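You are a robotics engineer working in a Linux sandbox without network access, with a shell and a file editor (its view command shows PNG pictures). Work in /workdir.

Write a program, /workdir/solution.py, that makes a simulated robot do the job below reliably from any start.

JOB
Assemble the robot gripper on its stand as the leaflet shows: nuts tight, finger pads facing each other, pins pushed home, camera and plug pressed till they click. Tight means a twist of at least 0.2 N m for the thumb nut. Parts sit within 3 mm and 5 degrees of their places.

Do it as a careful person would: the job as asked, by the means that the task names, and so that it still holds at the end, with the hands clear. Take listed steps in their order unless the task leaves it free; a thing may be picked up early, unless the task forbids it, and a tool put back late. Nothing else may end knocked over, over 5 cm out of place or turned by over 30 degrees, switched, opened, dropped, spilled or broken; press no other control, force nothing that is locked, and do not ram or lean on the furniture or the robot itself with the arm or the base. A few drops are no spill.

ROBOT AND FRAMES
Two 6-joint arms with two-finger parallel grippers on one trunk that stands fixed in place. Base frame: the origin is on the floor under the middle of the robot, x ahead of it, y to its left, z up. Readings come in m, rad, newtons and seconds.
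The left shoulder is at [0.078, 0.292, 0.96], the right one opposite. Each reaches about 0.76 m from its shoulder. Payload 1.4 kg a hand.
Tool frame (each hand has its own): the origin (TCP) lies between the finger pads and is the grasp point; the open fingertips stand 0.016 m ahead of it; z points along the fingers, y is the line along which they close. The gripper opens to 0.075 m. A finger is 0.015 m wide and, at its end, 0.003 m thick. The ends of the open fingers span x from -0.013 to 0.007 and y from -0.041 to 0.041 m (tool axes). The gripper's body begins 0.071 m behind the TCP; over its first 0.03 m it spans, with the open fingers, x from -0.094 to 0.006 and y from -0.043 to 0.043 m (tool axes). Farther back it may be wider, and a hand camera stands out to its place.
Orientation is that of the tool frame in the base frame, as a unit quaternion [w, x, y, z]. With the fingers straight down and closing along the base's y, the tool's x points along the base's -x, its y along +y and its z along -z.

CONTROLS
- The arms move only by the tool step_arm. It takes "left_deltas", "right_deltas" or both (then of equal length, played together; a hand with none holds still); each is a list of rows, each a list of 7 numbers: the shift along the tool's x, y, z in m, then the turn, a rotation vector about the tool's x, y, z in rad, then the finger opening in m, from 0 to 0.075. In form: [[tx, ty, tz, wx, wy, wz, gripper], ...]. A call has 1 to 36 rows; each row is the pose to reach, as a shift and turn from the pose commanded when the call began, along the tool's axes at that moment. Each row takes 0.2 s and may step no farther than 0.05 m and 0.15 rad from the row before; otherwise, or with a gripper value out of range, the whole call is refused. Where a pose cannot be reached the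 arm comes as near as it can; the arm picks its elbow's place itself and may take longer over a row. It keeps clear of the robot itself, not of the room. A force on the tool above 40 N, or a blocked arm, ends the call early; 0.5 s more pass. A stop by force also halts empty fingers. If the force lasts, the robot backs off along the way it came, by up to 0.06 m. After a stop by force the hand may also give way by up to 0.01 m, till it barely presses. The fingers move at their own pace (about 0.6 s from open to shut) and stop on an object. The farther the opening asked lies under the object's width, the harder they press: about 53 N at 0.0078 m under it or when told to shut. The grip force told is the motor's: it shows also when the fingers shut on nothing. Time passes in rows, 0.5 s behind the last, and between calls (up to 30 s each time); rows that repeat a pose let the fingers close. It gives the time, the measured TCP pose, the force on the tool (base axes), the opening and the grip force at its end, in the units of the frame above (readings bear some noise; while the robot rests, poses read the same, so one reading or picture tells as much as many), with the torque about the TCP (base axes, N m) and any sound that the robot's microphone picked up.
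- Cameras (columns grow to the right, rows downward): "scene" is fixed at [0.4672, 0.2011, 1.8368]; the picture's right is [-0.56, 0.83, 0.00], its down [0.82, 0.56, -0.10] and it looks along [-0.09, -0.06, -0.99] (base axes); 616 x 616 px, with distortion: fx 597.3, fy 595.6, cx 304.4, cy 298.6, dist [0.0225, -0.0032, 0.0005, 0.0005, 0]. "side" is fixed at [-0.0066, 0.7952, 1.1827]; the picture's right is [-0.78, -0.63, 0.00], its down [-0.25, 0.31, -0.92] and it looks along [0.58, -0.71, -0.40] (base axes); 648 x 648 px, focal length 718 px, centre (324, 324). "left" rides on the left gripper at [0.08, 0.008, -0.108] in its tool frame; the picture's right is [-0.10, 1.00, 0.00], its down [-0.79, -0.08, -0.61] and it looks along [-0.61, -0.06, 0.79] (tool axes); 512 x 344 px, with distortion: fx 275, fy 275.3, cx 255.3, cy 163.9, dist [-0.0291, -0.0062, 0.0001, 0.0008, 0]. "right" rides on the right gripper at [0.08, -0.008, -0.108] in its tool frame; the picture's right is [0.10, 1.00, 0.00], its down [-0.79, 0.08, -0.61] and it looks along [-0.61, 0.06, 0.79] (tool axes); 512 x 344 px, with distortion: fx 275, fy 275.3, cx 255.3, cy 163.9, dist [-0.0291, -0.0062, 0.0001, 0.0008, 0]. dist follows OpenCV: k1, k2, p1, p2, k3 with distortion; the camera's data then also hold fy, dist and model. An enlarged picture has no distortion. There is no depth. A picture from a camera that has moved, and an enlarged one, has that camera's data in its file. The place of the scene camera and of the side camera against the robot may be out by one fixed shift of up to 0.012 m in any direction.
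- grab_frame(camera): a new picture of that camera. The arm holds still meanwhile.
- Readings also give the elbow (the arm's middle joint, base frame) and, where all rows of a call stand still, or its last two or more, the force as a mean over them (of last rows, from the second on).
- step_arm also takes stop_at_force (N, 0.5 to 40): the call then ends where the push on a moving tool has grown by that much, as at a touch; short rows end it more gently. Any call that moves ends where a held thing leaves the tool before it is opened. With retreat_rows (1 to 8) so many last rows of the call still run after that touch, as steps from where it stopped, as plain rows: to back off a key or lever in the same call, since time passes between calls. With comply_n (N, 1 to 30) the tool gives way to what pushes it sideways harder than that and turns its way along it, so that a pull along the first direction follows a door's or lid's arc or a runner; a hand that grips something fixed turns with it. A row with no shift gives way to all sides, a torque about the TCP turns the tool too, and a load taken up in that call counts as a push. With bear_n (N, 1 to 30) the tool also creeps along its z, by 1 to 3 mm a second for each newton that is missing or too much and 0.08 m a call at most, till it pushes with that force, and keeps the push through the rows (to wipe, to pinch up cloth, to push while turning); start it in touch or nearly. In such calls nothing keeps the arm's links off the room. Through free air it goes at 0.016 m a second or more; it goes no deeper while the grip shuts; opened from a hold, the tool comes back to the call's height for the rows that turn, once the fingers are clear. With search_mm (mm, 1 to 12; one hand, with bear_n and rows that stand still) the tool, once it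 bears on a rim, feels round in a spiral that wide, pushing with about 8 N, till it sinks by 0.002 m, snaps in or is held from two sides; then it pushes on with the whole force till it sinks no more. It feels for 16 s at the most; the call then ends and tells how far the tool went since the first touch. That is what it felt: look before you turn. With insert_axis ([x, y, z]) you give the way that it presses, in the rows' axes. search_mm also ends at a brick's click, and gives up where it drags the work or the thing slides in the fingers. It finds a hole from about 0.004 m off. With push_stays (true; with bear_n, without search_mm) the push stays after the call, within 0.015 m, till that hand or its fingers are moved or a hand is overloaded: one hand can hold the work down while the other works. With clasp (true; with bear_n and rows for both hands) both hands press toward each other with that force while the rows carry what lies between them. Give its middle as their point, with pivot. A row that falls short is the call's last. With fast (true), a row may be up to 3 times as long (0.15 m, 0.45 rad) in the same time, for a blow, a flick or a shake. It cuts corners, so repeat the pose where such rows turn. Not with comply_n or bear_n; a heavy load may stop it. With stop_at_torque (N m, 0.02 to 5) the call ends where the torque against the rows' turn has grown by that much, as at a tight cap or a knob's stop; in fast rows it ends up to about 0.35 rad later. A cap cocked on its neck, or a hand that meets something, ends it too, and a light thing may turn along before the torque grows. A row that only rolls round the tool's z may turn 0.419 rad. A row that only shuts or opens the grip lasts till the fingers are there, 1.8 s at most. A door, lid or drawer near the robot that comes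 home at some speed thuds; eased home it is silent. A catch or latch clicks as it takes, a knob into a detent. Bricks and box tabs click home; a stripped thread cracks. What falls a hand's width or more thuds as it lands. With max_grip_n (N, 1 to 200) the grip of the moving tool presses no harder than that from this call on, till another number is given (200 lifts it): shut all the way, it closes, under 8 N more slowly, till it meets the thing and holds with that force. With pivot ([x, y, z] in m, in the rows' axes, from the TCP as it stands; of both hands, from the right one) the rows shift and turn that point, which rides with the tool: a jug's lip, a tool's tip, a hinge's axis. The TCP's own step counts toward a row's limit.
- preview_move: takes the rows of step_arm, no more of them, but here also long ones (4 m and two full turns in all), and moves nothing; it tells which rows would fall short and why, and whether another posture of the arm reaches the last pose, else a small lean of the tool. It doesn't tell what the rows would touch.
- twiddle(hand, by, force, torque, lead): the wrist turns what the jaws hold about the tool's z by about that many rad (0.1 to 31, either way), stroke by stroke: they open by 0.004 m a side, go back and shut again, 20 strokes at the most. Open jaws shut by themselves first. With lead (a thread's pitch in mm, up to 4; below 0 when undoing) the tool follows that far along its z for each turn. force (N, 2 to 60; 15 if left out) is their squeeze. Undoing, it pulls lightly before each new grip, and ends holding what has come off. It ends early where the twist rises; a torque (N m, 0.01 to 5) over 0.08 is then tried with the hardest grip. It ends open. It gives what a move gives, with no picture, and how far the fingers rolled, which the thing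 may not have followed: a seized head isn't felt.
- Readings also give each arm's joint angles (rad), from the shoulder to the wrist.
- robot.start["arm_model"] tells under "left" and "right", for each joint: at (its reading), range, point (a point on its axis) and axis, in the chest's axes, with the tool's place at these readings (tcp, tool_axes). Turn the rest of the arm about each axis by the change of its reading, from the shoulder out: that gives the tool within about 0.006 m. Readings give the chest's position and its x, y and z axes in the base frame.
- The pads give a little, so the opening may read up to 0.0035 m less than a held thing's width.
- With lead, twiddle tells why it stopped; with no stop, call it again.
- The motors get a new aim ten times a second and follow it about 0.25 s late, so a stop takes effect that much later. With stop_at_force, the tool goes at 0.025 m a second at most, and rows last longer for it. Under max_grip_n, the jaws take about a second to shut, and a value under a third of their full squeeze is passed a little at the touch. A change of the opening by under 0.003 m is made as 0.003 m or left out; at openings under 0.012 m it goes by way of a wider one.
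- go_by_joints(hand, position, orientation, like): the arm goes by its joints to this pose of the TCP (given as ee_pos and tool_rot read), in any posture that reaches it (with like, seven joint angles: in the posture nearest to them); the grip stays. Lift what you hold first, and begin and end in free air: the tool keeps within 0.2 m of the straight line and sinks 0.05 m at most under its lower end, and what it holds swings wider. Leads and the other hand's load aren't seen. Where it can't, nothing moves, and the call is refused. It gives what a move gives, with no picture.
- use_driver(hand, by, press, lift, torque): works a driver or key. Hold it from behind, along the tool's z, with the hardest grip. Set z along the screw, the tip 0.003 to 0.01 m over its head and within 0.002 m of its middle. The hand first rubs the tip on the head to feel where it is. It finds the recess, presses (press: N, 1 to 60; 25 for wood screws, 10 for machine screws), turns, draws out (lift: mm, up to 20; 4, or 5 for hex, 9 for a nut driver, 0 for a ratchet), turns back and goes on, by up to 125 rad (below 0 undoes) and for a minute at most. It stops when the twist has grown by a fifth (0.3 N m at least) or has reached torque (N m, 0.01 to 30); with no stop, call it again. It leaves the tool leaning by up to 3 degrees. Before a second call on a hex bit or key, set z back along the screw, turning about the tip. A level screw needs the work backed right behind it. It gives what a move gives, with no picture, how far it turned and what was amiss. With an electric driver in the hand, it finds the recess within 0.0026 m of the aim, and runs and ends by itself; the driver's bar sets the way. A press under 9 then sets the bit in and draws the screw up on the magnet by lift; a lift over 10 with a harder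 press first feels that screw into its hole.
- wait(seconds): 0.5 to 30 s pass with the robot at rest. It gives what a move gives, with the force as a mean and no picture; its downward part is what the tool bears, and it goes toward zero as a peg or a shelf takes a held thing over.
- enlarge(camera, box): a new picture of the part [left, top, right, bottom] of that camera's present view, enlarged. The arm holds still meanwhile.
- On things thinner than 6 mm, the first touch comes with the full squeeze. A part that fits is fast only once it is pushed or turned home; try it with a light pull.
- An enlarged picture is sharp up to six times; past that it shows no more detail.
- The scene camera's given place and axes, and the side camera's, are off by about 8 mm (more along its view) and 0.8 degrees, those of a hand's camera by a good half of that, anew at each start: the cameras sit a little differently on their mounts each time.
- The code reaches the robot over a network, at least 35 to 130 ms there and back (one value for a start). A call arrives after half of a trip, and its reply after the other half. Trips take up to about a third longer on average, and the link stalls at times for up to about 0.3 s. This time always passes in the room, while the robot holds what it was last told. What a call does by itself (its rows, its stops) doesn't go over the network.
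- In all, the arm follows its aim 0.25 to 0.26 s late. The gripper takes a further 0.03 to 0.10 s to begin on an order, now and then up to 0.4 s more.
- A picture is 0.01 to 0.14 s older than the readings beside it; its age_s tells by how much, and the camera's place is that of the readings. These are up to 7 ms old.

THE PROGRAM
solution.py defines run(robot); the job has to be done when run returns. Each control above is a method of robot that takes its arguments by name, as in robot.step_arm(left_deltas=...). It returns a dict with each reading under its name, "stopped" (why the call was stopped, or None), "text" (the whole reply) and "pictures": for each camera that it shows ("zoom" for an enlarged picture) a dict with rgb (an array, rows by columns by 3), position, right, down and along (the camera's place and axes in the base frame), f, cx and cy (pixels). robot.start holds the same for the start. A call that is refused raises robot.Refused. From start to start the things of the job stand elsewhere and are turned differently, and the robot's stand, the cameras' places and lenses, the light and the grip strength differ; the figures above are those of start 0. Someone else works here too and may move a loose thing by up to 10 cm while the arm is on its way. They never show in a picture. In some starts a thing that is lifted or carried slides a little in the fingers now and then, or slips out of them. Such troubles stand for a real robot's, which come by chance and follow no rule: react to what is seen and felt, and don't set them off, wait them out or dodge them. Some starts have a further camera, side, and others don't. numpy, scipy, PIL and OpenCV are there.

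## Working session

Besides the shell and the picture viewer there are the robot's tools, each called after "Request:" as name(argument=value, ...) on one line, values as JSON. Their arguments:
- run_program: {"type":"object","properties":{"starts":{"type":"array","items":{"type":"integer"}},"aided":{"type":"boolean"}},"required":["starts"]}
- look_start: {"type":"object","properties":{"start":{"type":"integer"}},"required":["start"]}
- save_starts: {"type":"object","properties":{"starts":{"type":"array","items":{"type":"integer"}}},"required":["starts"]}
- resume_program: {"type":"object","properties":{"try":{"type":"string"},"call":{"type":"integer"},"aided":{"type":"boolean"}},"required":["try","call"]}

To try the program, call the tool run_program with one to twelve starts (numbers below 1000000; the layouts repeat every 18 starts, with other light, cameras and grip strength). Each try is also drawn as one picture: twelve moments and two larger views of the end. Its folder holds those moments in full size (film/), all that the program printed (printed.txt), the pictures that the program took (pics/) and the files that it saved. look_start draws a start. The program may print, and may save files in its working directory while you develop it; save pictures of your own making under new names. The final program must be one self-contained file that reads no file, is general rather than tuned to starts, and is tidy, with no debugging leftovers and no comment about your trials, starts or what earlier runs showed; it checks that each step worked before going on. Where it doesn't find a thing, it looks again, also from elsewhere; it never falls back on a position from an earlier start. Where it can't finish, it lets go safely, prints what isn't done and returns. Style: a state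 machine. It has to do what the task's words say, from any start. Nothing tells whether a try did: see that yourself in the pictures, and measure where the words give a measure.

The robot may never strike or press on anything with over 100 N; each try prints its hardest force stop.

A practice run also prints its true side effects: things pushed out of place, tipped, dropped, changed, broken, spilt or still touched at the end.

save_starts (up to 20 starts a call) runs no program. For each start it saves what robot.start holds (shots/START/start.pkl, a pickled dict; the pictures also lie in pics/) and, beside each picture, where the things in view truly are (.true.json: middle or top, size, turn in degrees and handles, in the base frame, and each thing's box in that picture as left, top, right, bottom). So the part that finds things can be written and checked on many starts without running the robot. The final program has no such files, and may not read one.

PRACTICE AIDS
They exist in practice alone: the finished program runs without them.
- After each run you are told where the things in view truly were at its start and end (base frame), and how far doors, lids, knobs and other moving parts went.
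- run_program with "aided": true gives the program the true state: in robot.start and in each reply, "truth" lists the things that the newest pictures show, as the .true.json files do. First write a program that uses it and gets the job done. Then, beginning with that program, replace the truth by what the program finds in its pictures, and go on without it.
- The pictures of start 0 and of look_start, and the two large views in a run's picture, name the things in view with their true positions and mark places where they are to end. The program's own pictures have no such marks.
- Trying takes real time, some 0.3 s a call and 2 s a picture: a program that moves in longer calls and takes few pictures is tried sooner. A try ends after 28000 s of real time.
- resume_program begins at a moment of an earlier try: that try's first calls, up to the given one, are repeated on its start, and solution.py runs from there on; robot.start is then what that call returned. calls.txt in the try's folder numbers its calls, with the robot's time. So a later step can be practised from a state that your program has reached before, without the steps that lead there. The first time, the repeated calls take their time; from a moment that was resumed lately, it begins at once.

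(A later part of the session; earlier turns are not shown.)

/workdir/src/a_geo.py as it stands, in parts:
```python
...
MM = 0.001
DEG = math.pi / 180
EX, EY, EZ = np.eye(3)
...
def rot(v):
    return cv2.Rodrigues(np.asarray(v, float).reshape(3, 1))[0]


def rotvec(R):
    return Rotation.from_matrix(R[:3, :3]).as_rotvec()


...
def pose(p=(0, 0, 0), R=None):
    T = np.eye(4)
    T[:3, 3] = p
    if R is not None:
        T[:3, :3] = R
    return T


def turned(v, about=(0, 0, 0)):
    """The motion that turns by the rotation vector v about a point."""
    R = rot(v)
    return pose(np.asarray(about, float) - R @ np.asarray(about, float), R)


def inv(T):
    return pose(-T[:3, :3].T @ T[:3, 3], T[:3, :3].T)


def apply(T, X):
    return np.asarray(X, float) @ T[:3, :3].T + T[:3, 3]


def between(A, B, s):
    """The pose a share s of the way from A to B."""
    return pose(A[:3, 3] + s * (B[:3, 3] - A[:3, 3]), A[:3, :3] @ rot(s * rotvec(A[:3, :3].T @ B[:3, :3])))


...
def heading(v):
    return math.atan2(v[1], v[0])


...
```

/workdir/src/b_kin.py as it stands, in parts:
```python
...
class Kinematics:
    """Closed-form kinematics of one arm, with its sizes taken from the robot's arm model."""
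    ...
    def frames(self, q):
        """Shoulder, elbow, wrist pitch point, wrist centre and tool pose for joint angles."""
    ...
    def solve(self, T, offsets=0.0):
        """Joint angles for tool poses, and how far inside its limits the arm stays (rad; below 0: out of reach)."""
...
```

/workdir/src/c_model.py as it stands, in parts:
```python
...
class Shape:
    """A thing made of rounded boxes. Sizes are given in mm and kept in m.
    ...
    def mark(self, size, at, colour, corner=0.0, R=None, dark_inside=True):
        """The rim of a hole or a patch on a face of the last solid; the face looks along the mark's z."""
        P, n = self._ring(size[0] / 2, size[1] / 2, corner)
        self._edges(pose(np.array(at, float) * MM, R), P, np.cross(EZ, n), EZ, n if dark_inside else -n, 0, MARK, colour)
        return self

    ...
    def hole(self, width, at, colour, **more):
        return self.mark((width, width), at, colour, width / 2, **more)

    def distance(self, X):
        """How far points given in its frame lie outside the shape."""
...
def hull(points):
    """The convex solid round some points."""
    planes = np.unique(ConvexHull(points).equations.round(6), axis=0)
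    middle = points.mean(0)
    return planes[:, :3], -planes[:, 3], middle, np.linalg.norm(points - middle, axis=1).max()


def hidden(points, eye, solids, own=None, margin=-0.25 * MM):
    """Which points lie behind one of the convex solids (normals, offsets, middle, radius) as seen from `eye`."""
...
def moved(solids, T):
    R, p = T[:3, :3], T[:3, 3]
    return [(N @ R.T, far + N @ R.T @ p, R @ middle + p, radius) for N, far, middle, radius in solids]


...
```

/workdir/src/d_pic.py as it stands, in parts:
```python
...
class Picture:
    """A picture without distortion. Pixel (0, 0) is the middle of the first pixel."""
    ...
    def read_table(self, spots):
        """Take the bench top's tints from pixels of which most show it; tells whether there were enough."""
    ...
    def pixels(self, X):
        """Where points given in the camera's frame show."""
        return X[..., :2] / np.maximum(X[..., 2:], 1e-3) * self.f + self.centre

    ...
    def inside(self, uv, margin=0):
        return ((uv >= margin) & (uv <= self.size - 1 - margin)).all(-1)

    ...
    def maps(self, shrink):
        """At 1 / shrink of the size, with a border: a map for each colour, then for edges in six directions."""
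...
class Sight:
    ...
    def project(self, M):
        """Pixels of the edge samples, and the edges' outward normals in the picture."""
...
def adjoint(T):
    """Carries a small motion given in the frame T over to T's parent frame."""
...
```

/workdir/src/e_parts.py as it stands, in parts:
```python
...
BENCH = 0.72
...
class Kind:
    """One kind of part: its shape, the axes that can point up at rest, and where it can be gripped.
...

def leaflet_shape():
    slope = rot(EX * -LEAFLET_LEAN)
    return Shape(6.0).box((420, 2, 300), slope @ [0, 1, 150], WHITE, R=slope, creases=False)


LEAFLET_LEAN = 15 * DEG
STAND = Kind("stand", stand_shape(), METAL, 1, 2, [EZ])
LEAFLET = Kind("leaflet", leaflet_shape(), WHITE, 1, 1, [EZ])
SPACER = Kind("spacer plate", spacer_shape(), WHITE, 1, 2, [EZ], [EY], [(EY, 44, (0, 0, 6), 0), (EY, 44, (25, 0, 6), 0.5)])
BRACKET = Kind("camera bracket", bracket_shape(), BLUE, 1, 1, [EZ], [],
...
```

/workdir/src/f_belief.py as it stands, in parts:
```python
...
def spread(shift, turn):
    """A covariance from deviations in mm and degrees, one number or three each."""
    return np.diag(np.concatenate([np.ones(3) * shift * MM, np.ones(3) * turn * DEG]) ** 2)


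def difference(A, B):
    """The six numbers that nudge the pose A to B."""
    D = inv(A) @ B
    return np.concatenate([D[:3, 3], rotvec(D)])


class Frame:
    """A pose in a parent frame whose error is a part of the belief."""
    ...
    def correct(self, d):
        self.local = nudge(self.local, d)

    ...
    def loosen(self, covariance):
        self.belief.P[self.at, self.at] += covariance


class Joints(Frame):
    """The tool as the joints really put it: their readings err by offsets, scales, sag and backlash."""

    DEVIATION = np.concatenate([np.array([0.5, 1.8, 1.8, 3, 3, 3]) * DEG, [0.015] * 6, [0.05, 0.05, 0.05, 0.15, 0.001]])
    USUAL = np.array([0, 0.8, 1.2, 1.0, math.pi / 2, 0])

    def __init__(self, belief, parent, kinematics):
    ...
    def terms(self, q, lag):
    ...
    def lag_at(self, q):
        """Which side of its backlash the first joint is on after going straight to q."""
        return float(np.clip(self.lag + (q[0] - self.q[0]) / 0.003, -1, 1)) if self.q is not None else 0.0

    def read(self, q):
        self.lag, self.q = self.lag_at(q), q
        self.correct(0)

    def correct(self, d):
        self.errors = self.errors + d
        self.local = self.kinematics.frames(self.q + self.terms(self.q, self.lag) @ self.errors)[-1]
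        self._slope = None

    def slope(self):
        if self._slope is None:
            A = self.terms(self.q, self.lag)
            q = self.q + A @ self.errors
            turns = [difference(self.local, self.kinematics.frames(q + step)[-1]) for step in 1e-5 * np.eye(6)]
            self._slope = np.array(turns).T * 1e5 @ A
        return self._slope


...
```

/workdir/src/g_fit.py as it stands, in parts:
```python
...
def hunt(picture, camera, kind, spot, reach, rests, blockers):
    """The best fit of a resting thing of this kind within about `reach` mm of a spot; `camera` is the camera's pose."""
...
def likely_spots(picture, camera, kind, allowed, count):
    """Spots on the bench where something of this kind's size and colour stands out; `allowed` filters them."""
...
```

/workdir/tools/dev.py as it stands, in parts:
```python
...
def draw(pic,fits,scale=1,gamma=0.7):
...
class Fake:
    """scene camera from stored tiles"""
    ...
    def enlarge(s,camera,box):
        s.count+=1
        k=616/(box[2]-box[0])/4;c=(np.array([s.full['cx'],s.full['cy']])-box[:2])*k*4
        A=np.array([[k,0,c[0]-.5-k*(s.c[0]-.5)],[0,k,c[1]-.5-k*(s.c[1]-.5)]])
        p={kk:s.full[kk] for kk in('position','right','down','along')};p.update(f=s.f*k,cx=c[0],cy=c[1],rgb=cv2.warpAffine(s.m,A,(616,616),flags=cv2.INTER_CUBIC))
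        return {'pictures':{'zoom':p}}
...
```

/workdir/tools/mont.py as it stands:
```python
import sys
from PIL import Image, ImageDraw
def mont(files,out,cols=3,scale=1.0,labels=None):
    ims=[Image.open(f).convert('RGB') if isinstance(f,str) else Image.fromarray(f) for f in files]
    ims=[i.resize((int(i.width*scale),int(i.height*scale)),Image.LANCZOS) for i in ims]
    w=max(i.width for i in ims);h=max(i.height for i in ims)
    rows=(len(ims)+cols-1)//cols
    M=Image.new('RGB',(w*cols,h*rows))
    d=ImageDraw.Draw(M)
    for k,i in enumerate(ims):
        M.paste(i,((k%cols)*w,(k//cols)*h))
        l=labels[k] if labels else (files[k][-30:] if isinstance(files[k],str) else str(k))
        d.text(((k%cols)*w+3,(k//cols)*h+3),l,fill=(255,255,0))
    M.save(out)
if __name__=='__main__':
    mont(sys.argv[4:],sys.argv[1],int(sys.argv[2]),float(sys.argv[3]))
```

```bash
cd /workdir; cat > src/h_hand.py <<'E'


# ---------------------------------------------------------------- the hands

OPEN = 0.075
TIP = 13.6
JAW_LEVELS = np.array([(TIP, -4.2, 2.8), (-0.8, -16.6, 5.3), (-13.9, -25, 7.5), (-30.6, -35.6, 14.5),
                       (-45, -90, 20.5), (-70, -94, 25)])
PLAY = spread(0.45, 0.09)


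def jaw_corners(z):
    """The corners (mm) of a shut jaw's section at the tool's z."""
    far, thick = (np.interp(-z, -JAW_LEVELS[:, 0], JAW_LEVELS[:, k]) for k in (1, 2))
    return np.array([(far, 0, z), (6.6, 0, z), (6.6, thick, z), (far, thick, z)])


def round_about(corners, step):
    """Points every `step` or so along a closed outline."""
    return np.vstack([np.linspace(a, b, int(np.linalg.norm(b - a) / step) + 1, endpoint=False)
                      for a, b in zip(corners, np.roll(corners, -1, 0))])


def block(x, y, z):
    return np.array([(a, b, c) for a in x for b in y for c in z], float)


class Gripper:
    """The gripper in its tool frame: as balls to keep clear with, as solids that hide things, and as an outline."""

    def __init__(self):
        levels = [(TIP, 3.5), (10, 4), (6, 4), (1, 5), (-4, 5), (-9, 5), (-14, 5), (-20, 6), (-26, 6), (-32, 7),
                  (-38, 8), (-45, 9), (-54, 11), (-63, 11)]
        self.jaw = np.vstack([round_about(jaw_corners(z), step) for z, step in levels]) * MM
        plate = np.vstack([round_about(block((-90, 3), (-44, 44), [z])[[0, 1, 3, 2]], 13) for z in (-74, -94)])
        floor = block(np.linspace(-77, -10, 6), np.linspace(-31, 31, 6), [-74])
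        more = [(-44, 0, z, 32) for z in (-115, -140, -166)] + [(x, 0, -116, 12) for x in (5, 25, 45, 65)]
        more += [(90, 0, -120, 24), (-1, 56, -80, 12), (-1, -56, -80, 12)]
        self.body = np.vstack([np.c_[plate, np.full(len(plate), 5)], np.c_[floor, np.full(len(floor), 5)], more]) * MM

    def balls(self, opening):
        jaw = np.c_[self.jaw + EY * opening / 2, np.zeros(len(self.jaw))]
        return np.vstack([jaw, jaw * [1, -1, 1, 1], self.body])

    def solids(self, opening):
        pieces = [block((-94, 8), (-65, 65), (-64, -100)), block((-76, -12), (-32, 32), (-100, -200)),
                  block((0, 105), (-20, 20), (-125, -140))]
        for levels in ((TIP, -0.8, -13.9), (-13.9, -30.6), (-30.6, -45, -70)):
            corners = np.vstack([jaw_corners(z) for z in levels]) + EY * opening / 2 / MM
            pieces += [corners, corners * [1, -1, 1]]
        return [(N, far + MM, middle, radius + 2 * MM) for N, far, middle, radius in (hull(p * MM) for p in pieces)]

    @staticmethod
    def outline(opening):
        shape = Shape()
        for side in (np.array([1, 1, 1]), np.array([1, -1, 1])):
            inner = (np.array([(-35.6, 0, -30.6), (-16.6, 0, -0.8), (-4.2, 0, 13.2), (6.2, 0, 13.2)])
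                     + EY * opening / 2 / MM) * side
            outer = (np.array([(6.5, 2.8, 13.6), (6.8, 7.5, -13.9), (7.1, 22.4, -50)]) + EY * opening / 2 / MM) * side
            for a, b in zip(inner, inner[1:]):
                shape.line(a, b, EX - EZ, -EY * side + EZ - EX)
            for a, b in zip(outer, outer[1:]):
                shape.line(a, b, EX - EZ, EY * side)
        return shape


GRIPPER = Gripper()


class Hand:
    """One arm. It is told where its tool should truly be, and makes up for the errors that the belief knows of."""

    def __init__(self, robot, name, belief):
        model = robot.start["arm_model"][name]
        self.robot, self.name = robot, name
        self.side = 1 if name == "left" else -1
        self.kinematics = Kinematics(model, np.array(robot.start["chest position"]))
        A = adjoint(pose(self.kinematics.foot))
        self.base = Frame(belief, None, pose(), A @ spread([15, 15, 10], 1.2) @ A.T)
        self.joints = Joints(belief, self.base, self.kinematics)
        self.play = Frame(belief, self.joints, pose(), PLAY)
        self.tool = Frame(belief, self.play, pose(), spread([0.7, 0.7, 2], 0.2))
        self.told = pose(robot.start[name + "_ee_pos"], np.array(model["tool_axes"]).T)
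        self.mount = inv(self.told) @ Picture(robot.start["pictures"][name]).told
        self.camera = Frame(belief, self.tool, self.mount, spread([2.6, 2.8, 5.4], 0.35))
        self.joints.read(self.kinematics.solve(self.told)[0])
        self.reply, self.asked, self.held, self.moves = robot.start, OPEN, None, 0

    @property
    def q(self):
        return self.joints.q

    @property
    def opening(self):
        return self.reply[self.name + "_opening"]

    @property
    def force(self):
        return np.array(self.reply.get(self.name + "_mean force", self.reply[self.name + "_wrist_force"]))

    def read(self, told):
        """Take a new reading of the tool's pose."""
        way = np.linalg.norm(difference(self.told, told) * [1, 1, 1, 0.2, 0.2, 0.2])
        self.play.fade(math.exp(-way / 0.08), PLAY)
        self.told = told
        self.joints.read(self.kinematics.solve(told)[0])

    def take(self, reply):
        w, *xyz = reply[self.name + "_tool_rot"]
        self.reply = reply
        self.moves += 1
        self.read(pose(reply[self.name + "_ee_pos"], Rotation.from_quat([*xyz, w]).as_matrix()))
        return reply

    def reach(self, T):
        """For many tool poses: roughly the joint readings there, and the room left within the arm's limits."""
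        return self.kinematics.solve(inv(self.base.T) @ T, self.joints.errors[:6])

    def readings_for(self, T):
        """The joint readings at which the tool truly is at T."""
        true = q = self.kinematics.solve(inv(self.base.T) @ T @ inv(self.play.local @ self.tool.local))[0]
        for _ in range(3):
            q = true - self.joints.terms(q, self.joints.lag_at(q)) @ self.joints.errors
        return q

    def balls(self, q, opening, load=None):
        """For many joint readings: the middles and the radii of balls that cover the forearm, the hand and a load."""
        _, elbow, pitch, wrist, T = self.kinematics.frames(q + self.joints.errors[:6])
        local = GRIPPER.balls(opening)
        if load is not None:
            local = np.vstack([local, np.c_[load, np.zeros(len(load))]])
        motor = np.cross(wrist - pitch, np.cross(EZ, (pitch - self.kinematics.foot) * [1, 1, 0]))
        motor /= np.linalg.norm(motor, axis=-1, keepdims=True)
        arm = [elbow + (pitch - elbow) * s for s in np.linspace(0, 1, 6)] + [wrist + motor * s for s in (-0.065, 0.04)]
        middles = np.concatenate([local[:, :3] @ T[:, :3, :3].transpose(0, 2, 1) + T[:, None, :3, 3], np.stack(arm, 1)], 1)
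        return apply(self.base.T, middles), np.concatenate([local[:, 3], [0.05] * 6, [0.038] * 2])

    def solids(self):
        """What the arm hides, in the room's frame."""
        middles, radii = self.balls(self.q[None], self.opening)
        cube = block(*[(-1, 1)] * 3)
        pieces = [np.vstack([middles[0, k] + 0.85 * radii[k] * cube for k in ends]) for ends in ((-8, -3), (-3, -2, -1))]
        return [hull(piece) for piece in pieces] + moved(GRIPPER.solids(self.opening), self.tool.T)

    def rows(self, postures, openings):
        deltas = inv(self.told) @ self.kinematics.frames(postures)[-1]
        return [[*map(float, D[:3, 3]), *map(float, rotvec(D)), float(np.clip(opening, 0, OPEN))]
                for D, opening in zip(deltas, np.broadcast_to(openings, len(deltas)))]

    def follow(self, postures, openings=None, **options):
        """Go through joint readings that lie a row apart; returns the last reply."""
        openings = np.broadcast_to(self.asked if openings is None else openings, len(postures))
        for k in range(0, len(postures), 36):
            rows = self.rows(postures[k:k + 36], openings[k:k + 36])
            reply = self.robot.step_arm(**{self.name + "_deltas": rows}, **options)
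            for q in [] if reply["stopped"] else postures[k:k + 36][:-1]:
                self.joints.pass_by(q)
            self.asked = rows[-1][-1]
            if self.take(reply)["stopped"]:
                break
        return self.reply

    def spaced(self, corners, step=0.04):
        """Postures a row apart along straight lines in the joints' space."""
        out = []
        for a, b in zip(corners, corners[1:]):
            T = self.kinematics.frames(np.linspace(a, b, 9))[-1]
            size = np.array([difference(A, B) for A, B in zip(T, T[1:])]).reshape(8, 2, 3)
            count = int(8 * (np.linalg.norm(size, axis=2) / [step, 3.3 * step]).max()) + 1
            out.append(np.linspace(a, b, count + 1)[1:])
        return np.vstack(out)

    def line(self, *goals, step=0.02):
        """Postures that take the tool along straight lines through some poses."""
        poses = []
        for A, B in zip((self.tool.T,) + goals, goals):
            d = difference(A, B)
            count = int(max(np.linalg.norm(d[:3]) / step, np.linalg.norm(d[3:]) / 0.12)) + 1
            poses += [between(A, B, (k + 1) / count) for k in range(count)]
        return np.array([self.readings_for(T) for T in poses])

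    def go(self, *goals, step=0.02, opening=None, **options):
        return self.follow(self.line(*goals, step=step), opening, **options)

    def grip(self, opening, **options):
        return self.follow(np.array([self.q] * 3), opening, **options)

    def folded(self, swing):
        return np.array([swing, -0.6, 2.15, 1.5, math.pi / 2, 0.7 * self.side])

    @property
    def parking(self):
        return self.folded(-1.05 * self.side)
E
cat > src/i_room.py <<'E'


# ---------------------------------------------------------------- the room

class Room:
    """The bench and whatever stands on or round it that is not a known thing.

    Its frame lies on the bench top under the stand, with y toward the back. What no camera has seen as bare bench
    counts as taken: big patches at the back as leaflets that lean back, the others as piles of voxels that reach
    as high as no camera has looked through them.
    """

    CELL, VOXEL, LEAN = 2 * MM, 8 * MM, 14 * DEG
    LOW, SIZE = np.array([-0.72, -0.32, 0]), np.array([1.44, 0.68, 0.208])

    def __init__(self, stand, picture, camera):
        self.cells = self._grid(self.CELL, [1, 1, 0])[:, :, 0]
        self.voxels = self._grid(self.VOXEL, [1, 1, 1])
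        self.T = stand
        self.T = stand @ turned(EZ * self._skew(picture, camera))
        self.floor = np.zeros(self.cells.shape[:2], bool)
        self.air = np.zeros(self.voxels.shape[:3], bool)
        self.maps = None
        self.see(picture, camera)

    def _grid(self, step, axes):
        ticks = [low + (np.arange(round(size / step)) + 0.5) * step if used else [0]
                 for low, size, used in zip(self.LOW, self.SIZE, axes)]
        return np.stack(np.meshgrid(*ticks, indexing="ij"), -1).astype(np.float32)

    def _bare(self, X, picture, camera):
        """For points in the room's frame: how wide (m) the bare bench shows round each."""
        table = cv2.medianBlur(picture.maps(1)[TABLE, BORDER:-BORDER, BORDER:-BORDER], 3) > 0.5
        width = cv2.distanceTransform(table.astype(np.uint8), cv2.DIST_L2, 3).clip(0, 99)
        C = apply(inv(camera) @ self.T, X)
        uv = picture.pixels(C)
        at = np.round(uv).clip(0, picture.size - 1).astype(int)
        return width[at[..., 1], at[..., 0]] * C[..., 2].clip(0) / picture.f * picture.inside(uv)

    @staticmethod
    def _big(mask, area):
        labels = ndimage.label(mask)[0]
        return (np.bincount(labels.ravel()) > area)[labels] & mask

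    def _skew(self, picture, camera):
        """The direction of the bench's long edges."""
        bench = self._big(self._bare(self.cells, picture, camera) > 0, 2000)
        rim = self.cells[bench & ~ndimage.binary_erosion(bench, iterations=2)]
        rim = rim[picture.inside(picture.pixels(apply(inv(camera) @ self.T, rim)), 8) & (rim[:, 1] < -0.08)]
        turns = np.arange(-12, 12.1, 0.25) * DEG
        counts = [np.histogram(rim @ rot(EZ * turn)[:, 1], np.arange(-0.5, 0, 4 * MM))[0].max() for turn in turns]
        return turns[np.argmax(counts)] if max(counts) > 100 else 0.0

    def see(self, picture, camera):
        self.floor |= self._bare(self.cells, picture, camera) > 0
        self.air[~self.air] = self._bare(self.voxels[~self.air], picture, camera) > 0.75 * self.VOXEL
        self.maps = None

    def explain(self, shape, T, eye):
        """A known thing accounts for the room it takes and for the bench that it hides from `eye`."""
        T = inv(self.T) @ T
        near = np.linalg.norm(self.cells - T[:3, 3], axis=-1) < 0.2
        self.floor[near] |= hidden(self.cells[near], apply(inv(self.T), eye), moved(shape.solids, T), None, 7 * MM)
        near = np.linalg.norm(self.voxels - T[:3, 3], axis=-1) < 0.15
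        self.air[near] |= shape.distance(apply(inv(T), self.voxels[near])) < 12 * MM
        self.maps = None

    def _build(self):
        bench = self.cells[self._big(self.floor, 2000)]
        low, high = np.percentile(bench[:, :2], [0.03, 99.97], axis=0)
        within = ((self.cells[..., :2] > low + 6 * MM) & (self.cells[..., :2] < high - 6 * MM)).all(-1)
        taken = (within & ~self.floor).astype(np.uint8)
        labels = ndimage.label(cv2.morphologyEx(taken, cv2.MORPH_OPEN, np.ones((31, 31))))[0]
        boards = np.isin(labels, labels[within & (self.cells[..., 1] > high[1] - 0.03)]) & (labels > 0)
        to_boards = ndimage.distance_transform_edt(~boards) * self.CELL
        piles = cv2.morphologyEx(taken * (to_boards > 8 * MM), cv2.MORPH_OPEN, np.ones((5, 5)))
        level = cv2.resize(piles * 255, self.air.shape[1::-1], interpolation=cv2.INTER_AREA) > 60
        above = ndimage.distance_transform_edt(~level) * self.VOXEL
        solid = np.zeros_like(self.air)
        for k in range(solid.shape[2]):
            solid[..., k] = level = level & ~self.air[..., k]
            level = ndimage.binary_dilation(level, np.ones((3, 3))) & (above <= (0.05 if k > 7 else 0.008))
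        to_piles = ndimage.distance_transform_edt(~np.pad(solid, ((0, 0), (0, 0), (0, 6)))) * self.VOXEL
        self.maps = low, high, to_boards - ndimage.distance_transform_edt(boards) * self.CELL, to_piles

    def on_bench(self, X, margin=0.0):
        if self.maps is None:
            self._build()
        X = apply(inv(self.T), X)[..., :2]
        return ((X > self.maps[0] + margin) & (X < self.maps[1] - margin)).all(-1)

    def distances(self, X):
        """How far points are from the bench's surroundings, and how far from the piles."""
        if self.maps is None:
            self._build()
        low, high, to_boards, to_piles = self.maps
        u, v, h = (X := apply(inv(self.T), X)).T
        ends = np.maximum(np.minimum(u - low[0], high[0] - u) + 0.01, low[1] - 0.03 - v)
        at = np.stack([u - self.LOW[0], v - h * math.tan(self.LEAN) - self.LOW[1]]) / self.CELL - 0.5
        boards = np.maximum(ndimage.map_coordinates(to_boards, at, order=0, mode="nearest"), h - 0.31)
        piles = ndimage.map_coordinates(to_piles, (X - self.LOW).T / self.VOXEL - 0.5, order=1, cval=0.05)
        return np.minimum(np.minimum(ends, high[1] + 0.01 - v), boards), piles - 2 * MM
E
python3 - <<'E'
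def sub(f,a,b):
    s=open(f).read(); assert a in s,(f,a); open(f,'w').write(s.replace(a,b,1))
sub('/workdir/src/f_belief.py','''        self.belief.P[self.at, self.at] += covariance
''','''        self.belief.P[self.at, self.at] += covariance

    def fade(self, share, covariance):
        """Keep only a share of what was learnt about an error that comes and goes."""
        self.local = between(pose(), self.local, share)
        self.belief.P[self.at] *= share
        self.belief.P[:, self.at] *= share
        self.loosen((1 - share ** 2) * covariance)
''')
sub('/workdir/src/f_belief.py','''    def read(self, q):
        self.lag, self.q = self.lag_at(q), q
        self.correct(0)
''','''    def pass_by(self, q):
        self.lag, self.q = self.lag_at(q), q

    def read(self, q):
        self.pass_by(q)
        self.correct(0)
''')
sub('/workdir/src/f_belief.py','''            turns = [difference(self.local, self.kinematics.frames(q + step)[-1]) for step in 1e-5 * np.eye(6)]
''','''            turns = [difference(self.local, T) for T in self.kinematics.frames(q + 1e-5 * np.eye(6))[-1]]
''')
s=open('/workdir/src/e_parts.py').read()
a=s.index('def leaflet_shape');b=s.index('STAND = Kind')
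s=s[:a]+'''def tray_shape():
    shape = Shape(1.5).box((170, 44, 16), (0, 0, 8), WHITE, 4, 0.6).mark((26, 16), (37, 0, 16), WHITE)
    return shape.mark((11, 15), (-66, 0, 16), WHITE).mark((11, 15), (-22, 0, 16), WHITE)


def holder_shape():
    return Shape().box((28, 28, 14), (0, 0, 7), WHITE, 4, 0.6).hole(11.5, (0, 0, 14), WHITE)


'''+s[b:]
s=s.replace('LEAFLET = Kind("leaflet", leaflet_shape(), WHITE, 1, 1, [EZ])\n','TRAY = Kind("tray", tray_shape(), WHITE, 1, 1, [EZ])\nHOLDER = Kind("holder", holder_shape(), WHITE, 1, 4, [EZ])\n')
open('/workdir/src/e_parts.py','w').write(s)
E
cat > /tmp/a.py <<'E'
exec(open('tools/dev.py').read())
ims=[]
for n in (8,11,1):
  R=Fake(n);p=Picture(R.full);C=p.told
  g=np.stack(np.meshgrid(np.arange(.33,.6,.01),np.arange(-.25,.25,.01),[BENCH]),-1).reshape(-1,3)
  p.read_table(p.pixels(apply(inv(C),g)))
  for kind in (TRAY,HOLDER):
    out=[]
    for spot in likely_spots(p,C,kind,lambda s:0.4<s[0]<0.6,14):
        uv=p.pixels(apply(inv(C),spot));h=int(p.f*0.13);uv=np.clip(uv,h,616-h).astype(int)
        z=Picture(R.enlarge('scene',[*(uv-h),*(uv+h)])['pictures']['zoom']);z.table=p.table
        f=hunt(z,C,kind,spot,max(kind.radius/MM*0.6,15),kind.rests,[])
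        if f: out.append(f)
    out.sort(key=lambda f:-f.score);f=out[0];print(n,kind.name,[(round(f.support,2),round(f.likeness,2)) for f in out[:4]],(C@f.M)[:3,3],heading((C@f.M)[:3,0])/DEG)
    c=f.sight.project(f.M)[0].mean(0)*1.5
    ims.append(draw(f.picture,[f],1.5,1)[int(max(c[1]-250,0)):,int(max(c[0]-250,0)):][:500,:500])
mont(ims[::2]+ims[1::2],'v/a.png',3)
E
export OMP_NUM_THREADS=1 OPENBLAS_NUM_THREADS=1; python3 /tmp/a.py
```

```text
8 tray [(0.57, 0.41), (0.56, 0.41), (0.3, 0.82), (0.3, 0.82)] [0.539 0.297 0.72 ] -90.66125951075429
8 holder [(0.66, 0.56), (0.29, 0.99), (0.34, 0.86), (0.27, 0.99)] [ 0.514 -0.149  0.72 ] -0.8331714973942855
11 tray [(0.7, 1.0), (0.69, 1.0), (0.38, 0.92), (0.38, 0.92)] [0.57  0.354 0.72 ] -90.1459479261351
11 holder [(0.65, 0.55), (0.34, 1.0), (0.36, 0.93), (0.36, 0.93)] [ 0.546 -0.102  0.72 ] 0.03882341771162419
1 tray [(0.67, 0.77), (0.67, 0.77), (0.67, 0.77), (0.37, 0.91)] [0.524 0.209 0.72 ] -89.99698114324997
1 holder [(0.67, 1.0), (0.39, 0.95), (0.35, 1.0), (0.35, 0.95)] [ 0.5   -0.241  0.72 ] 0.054972591298632814
```

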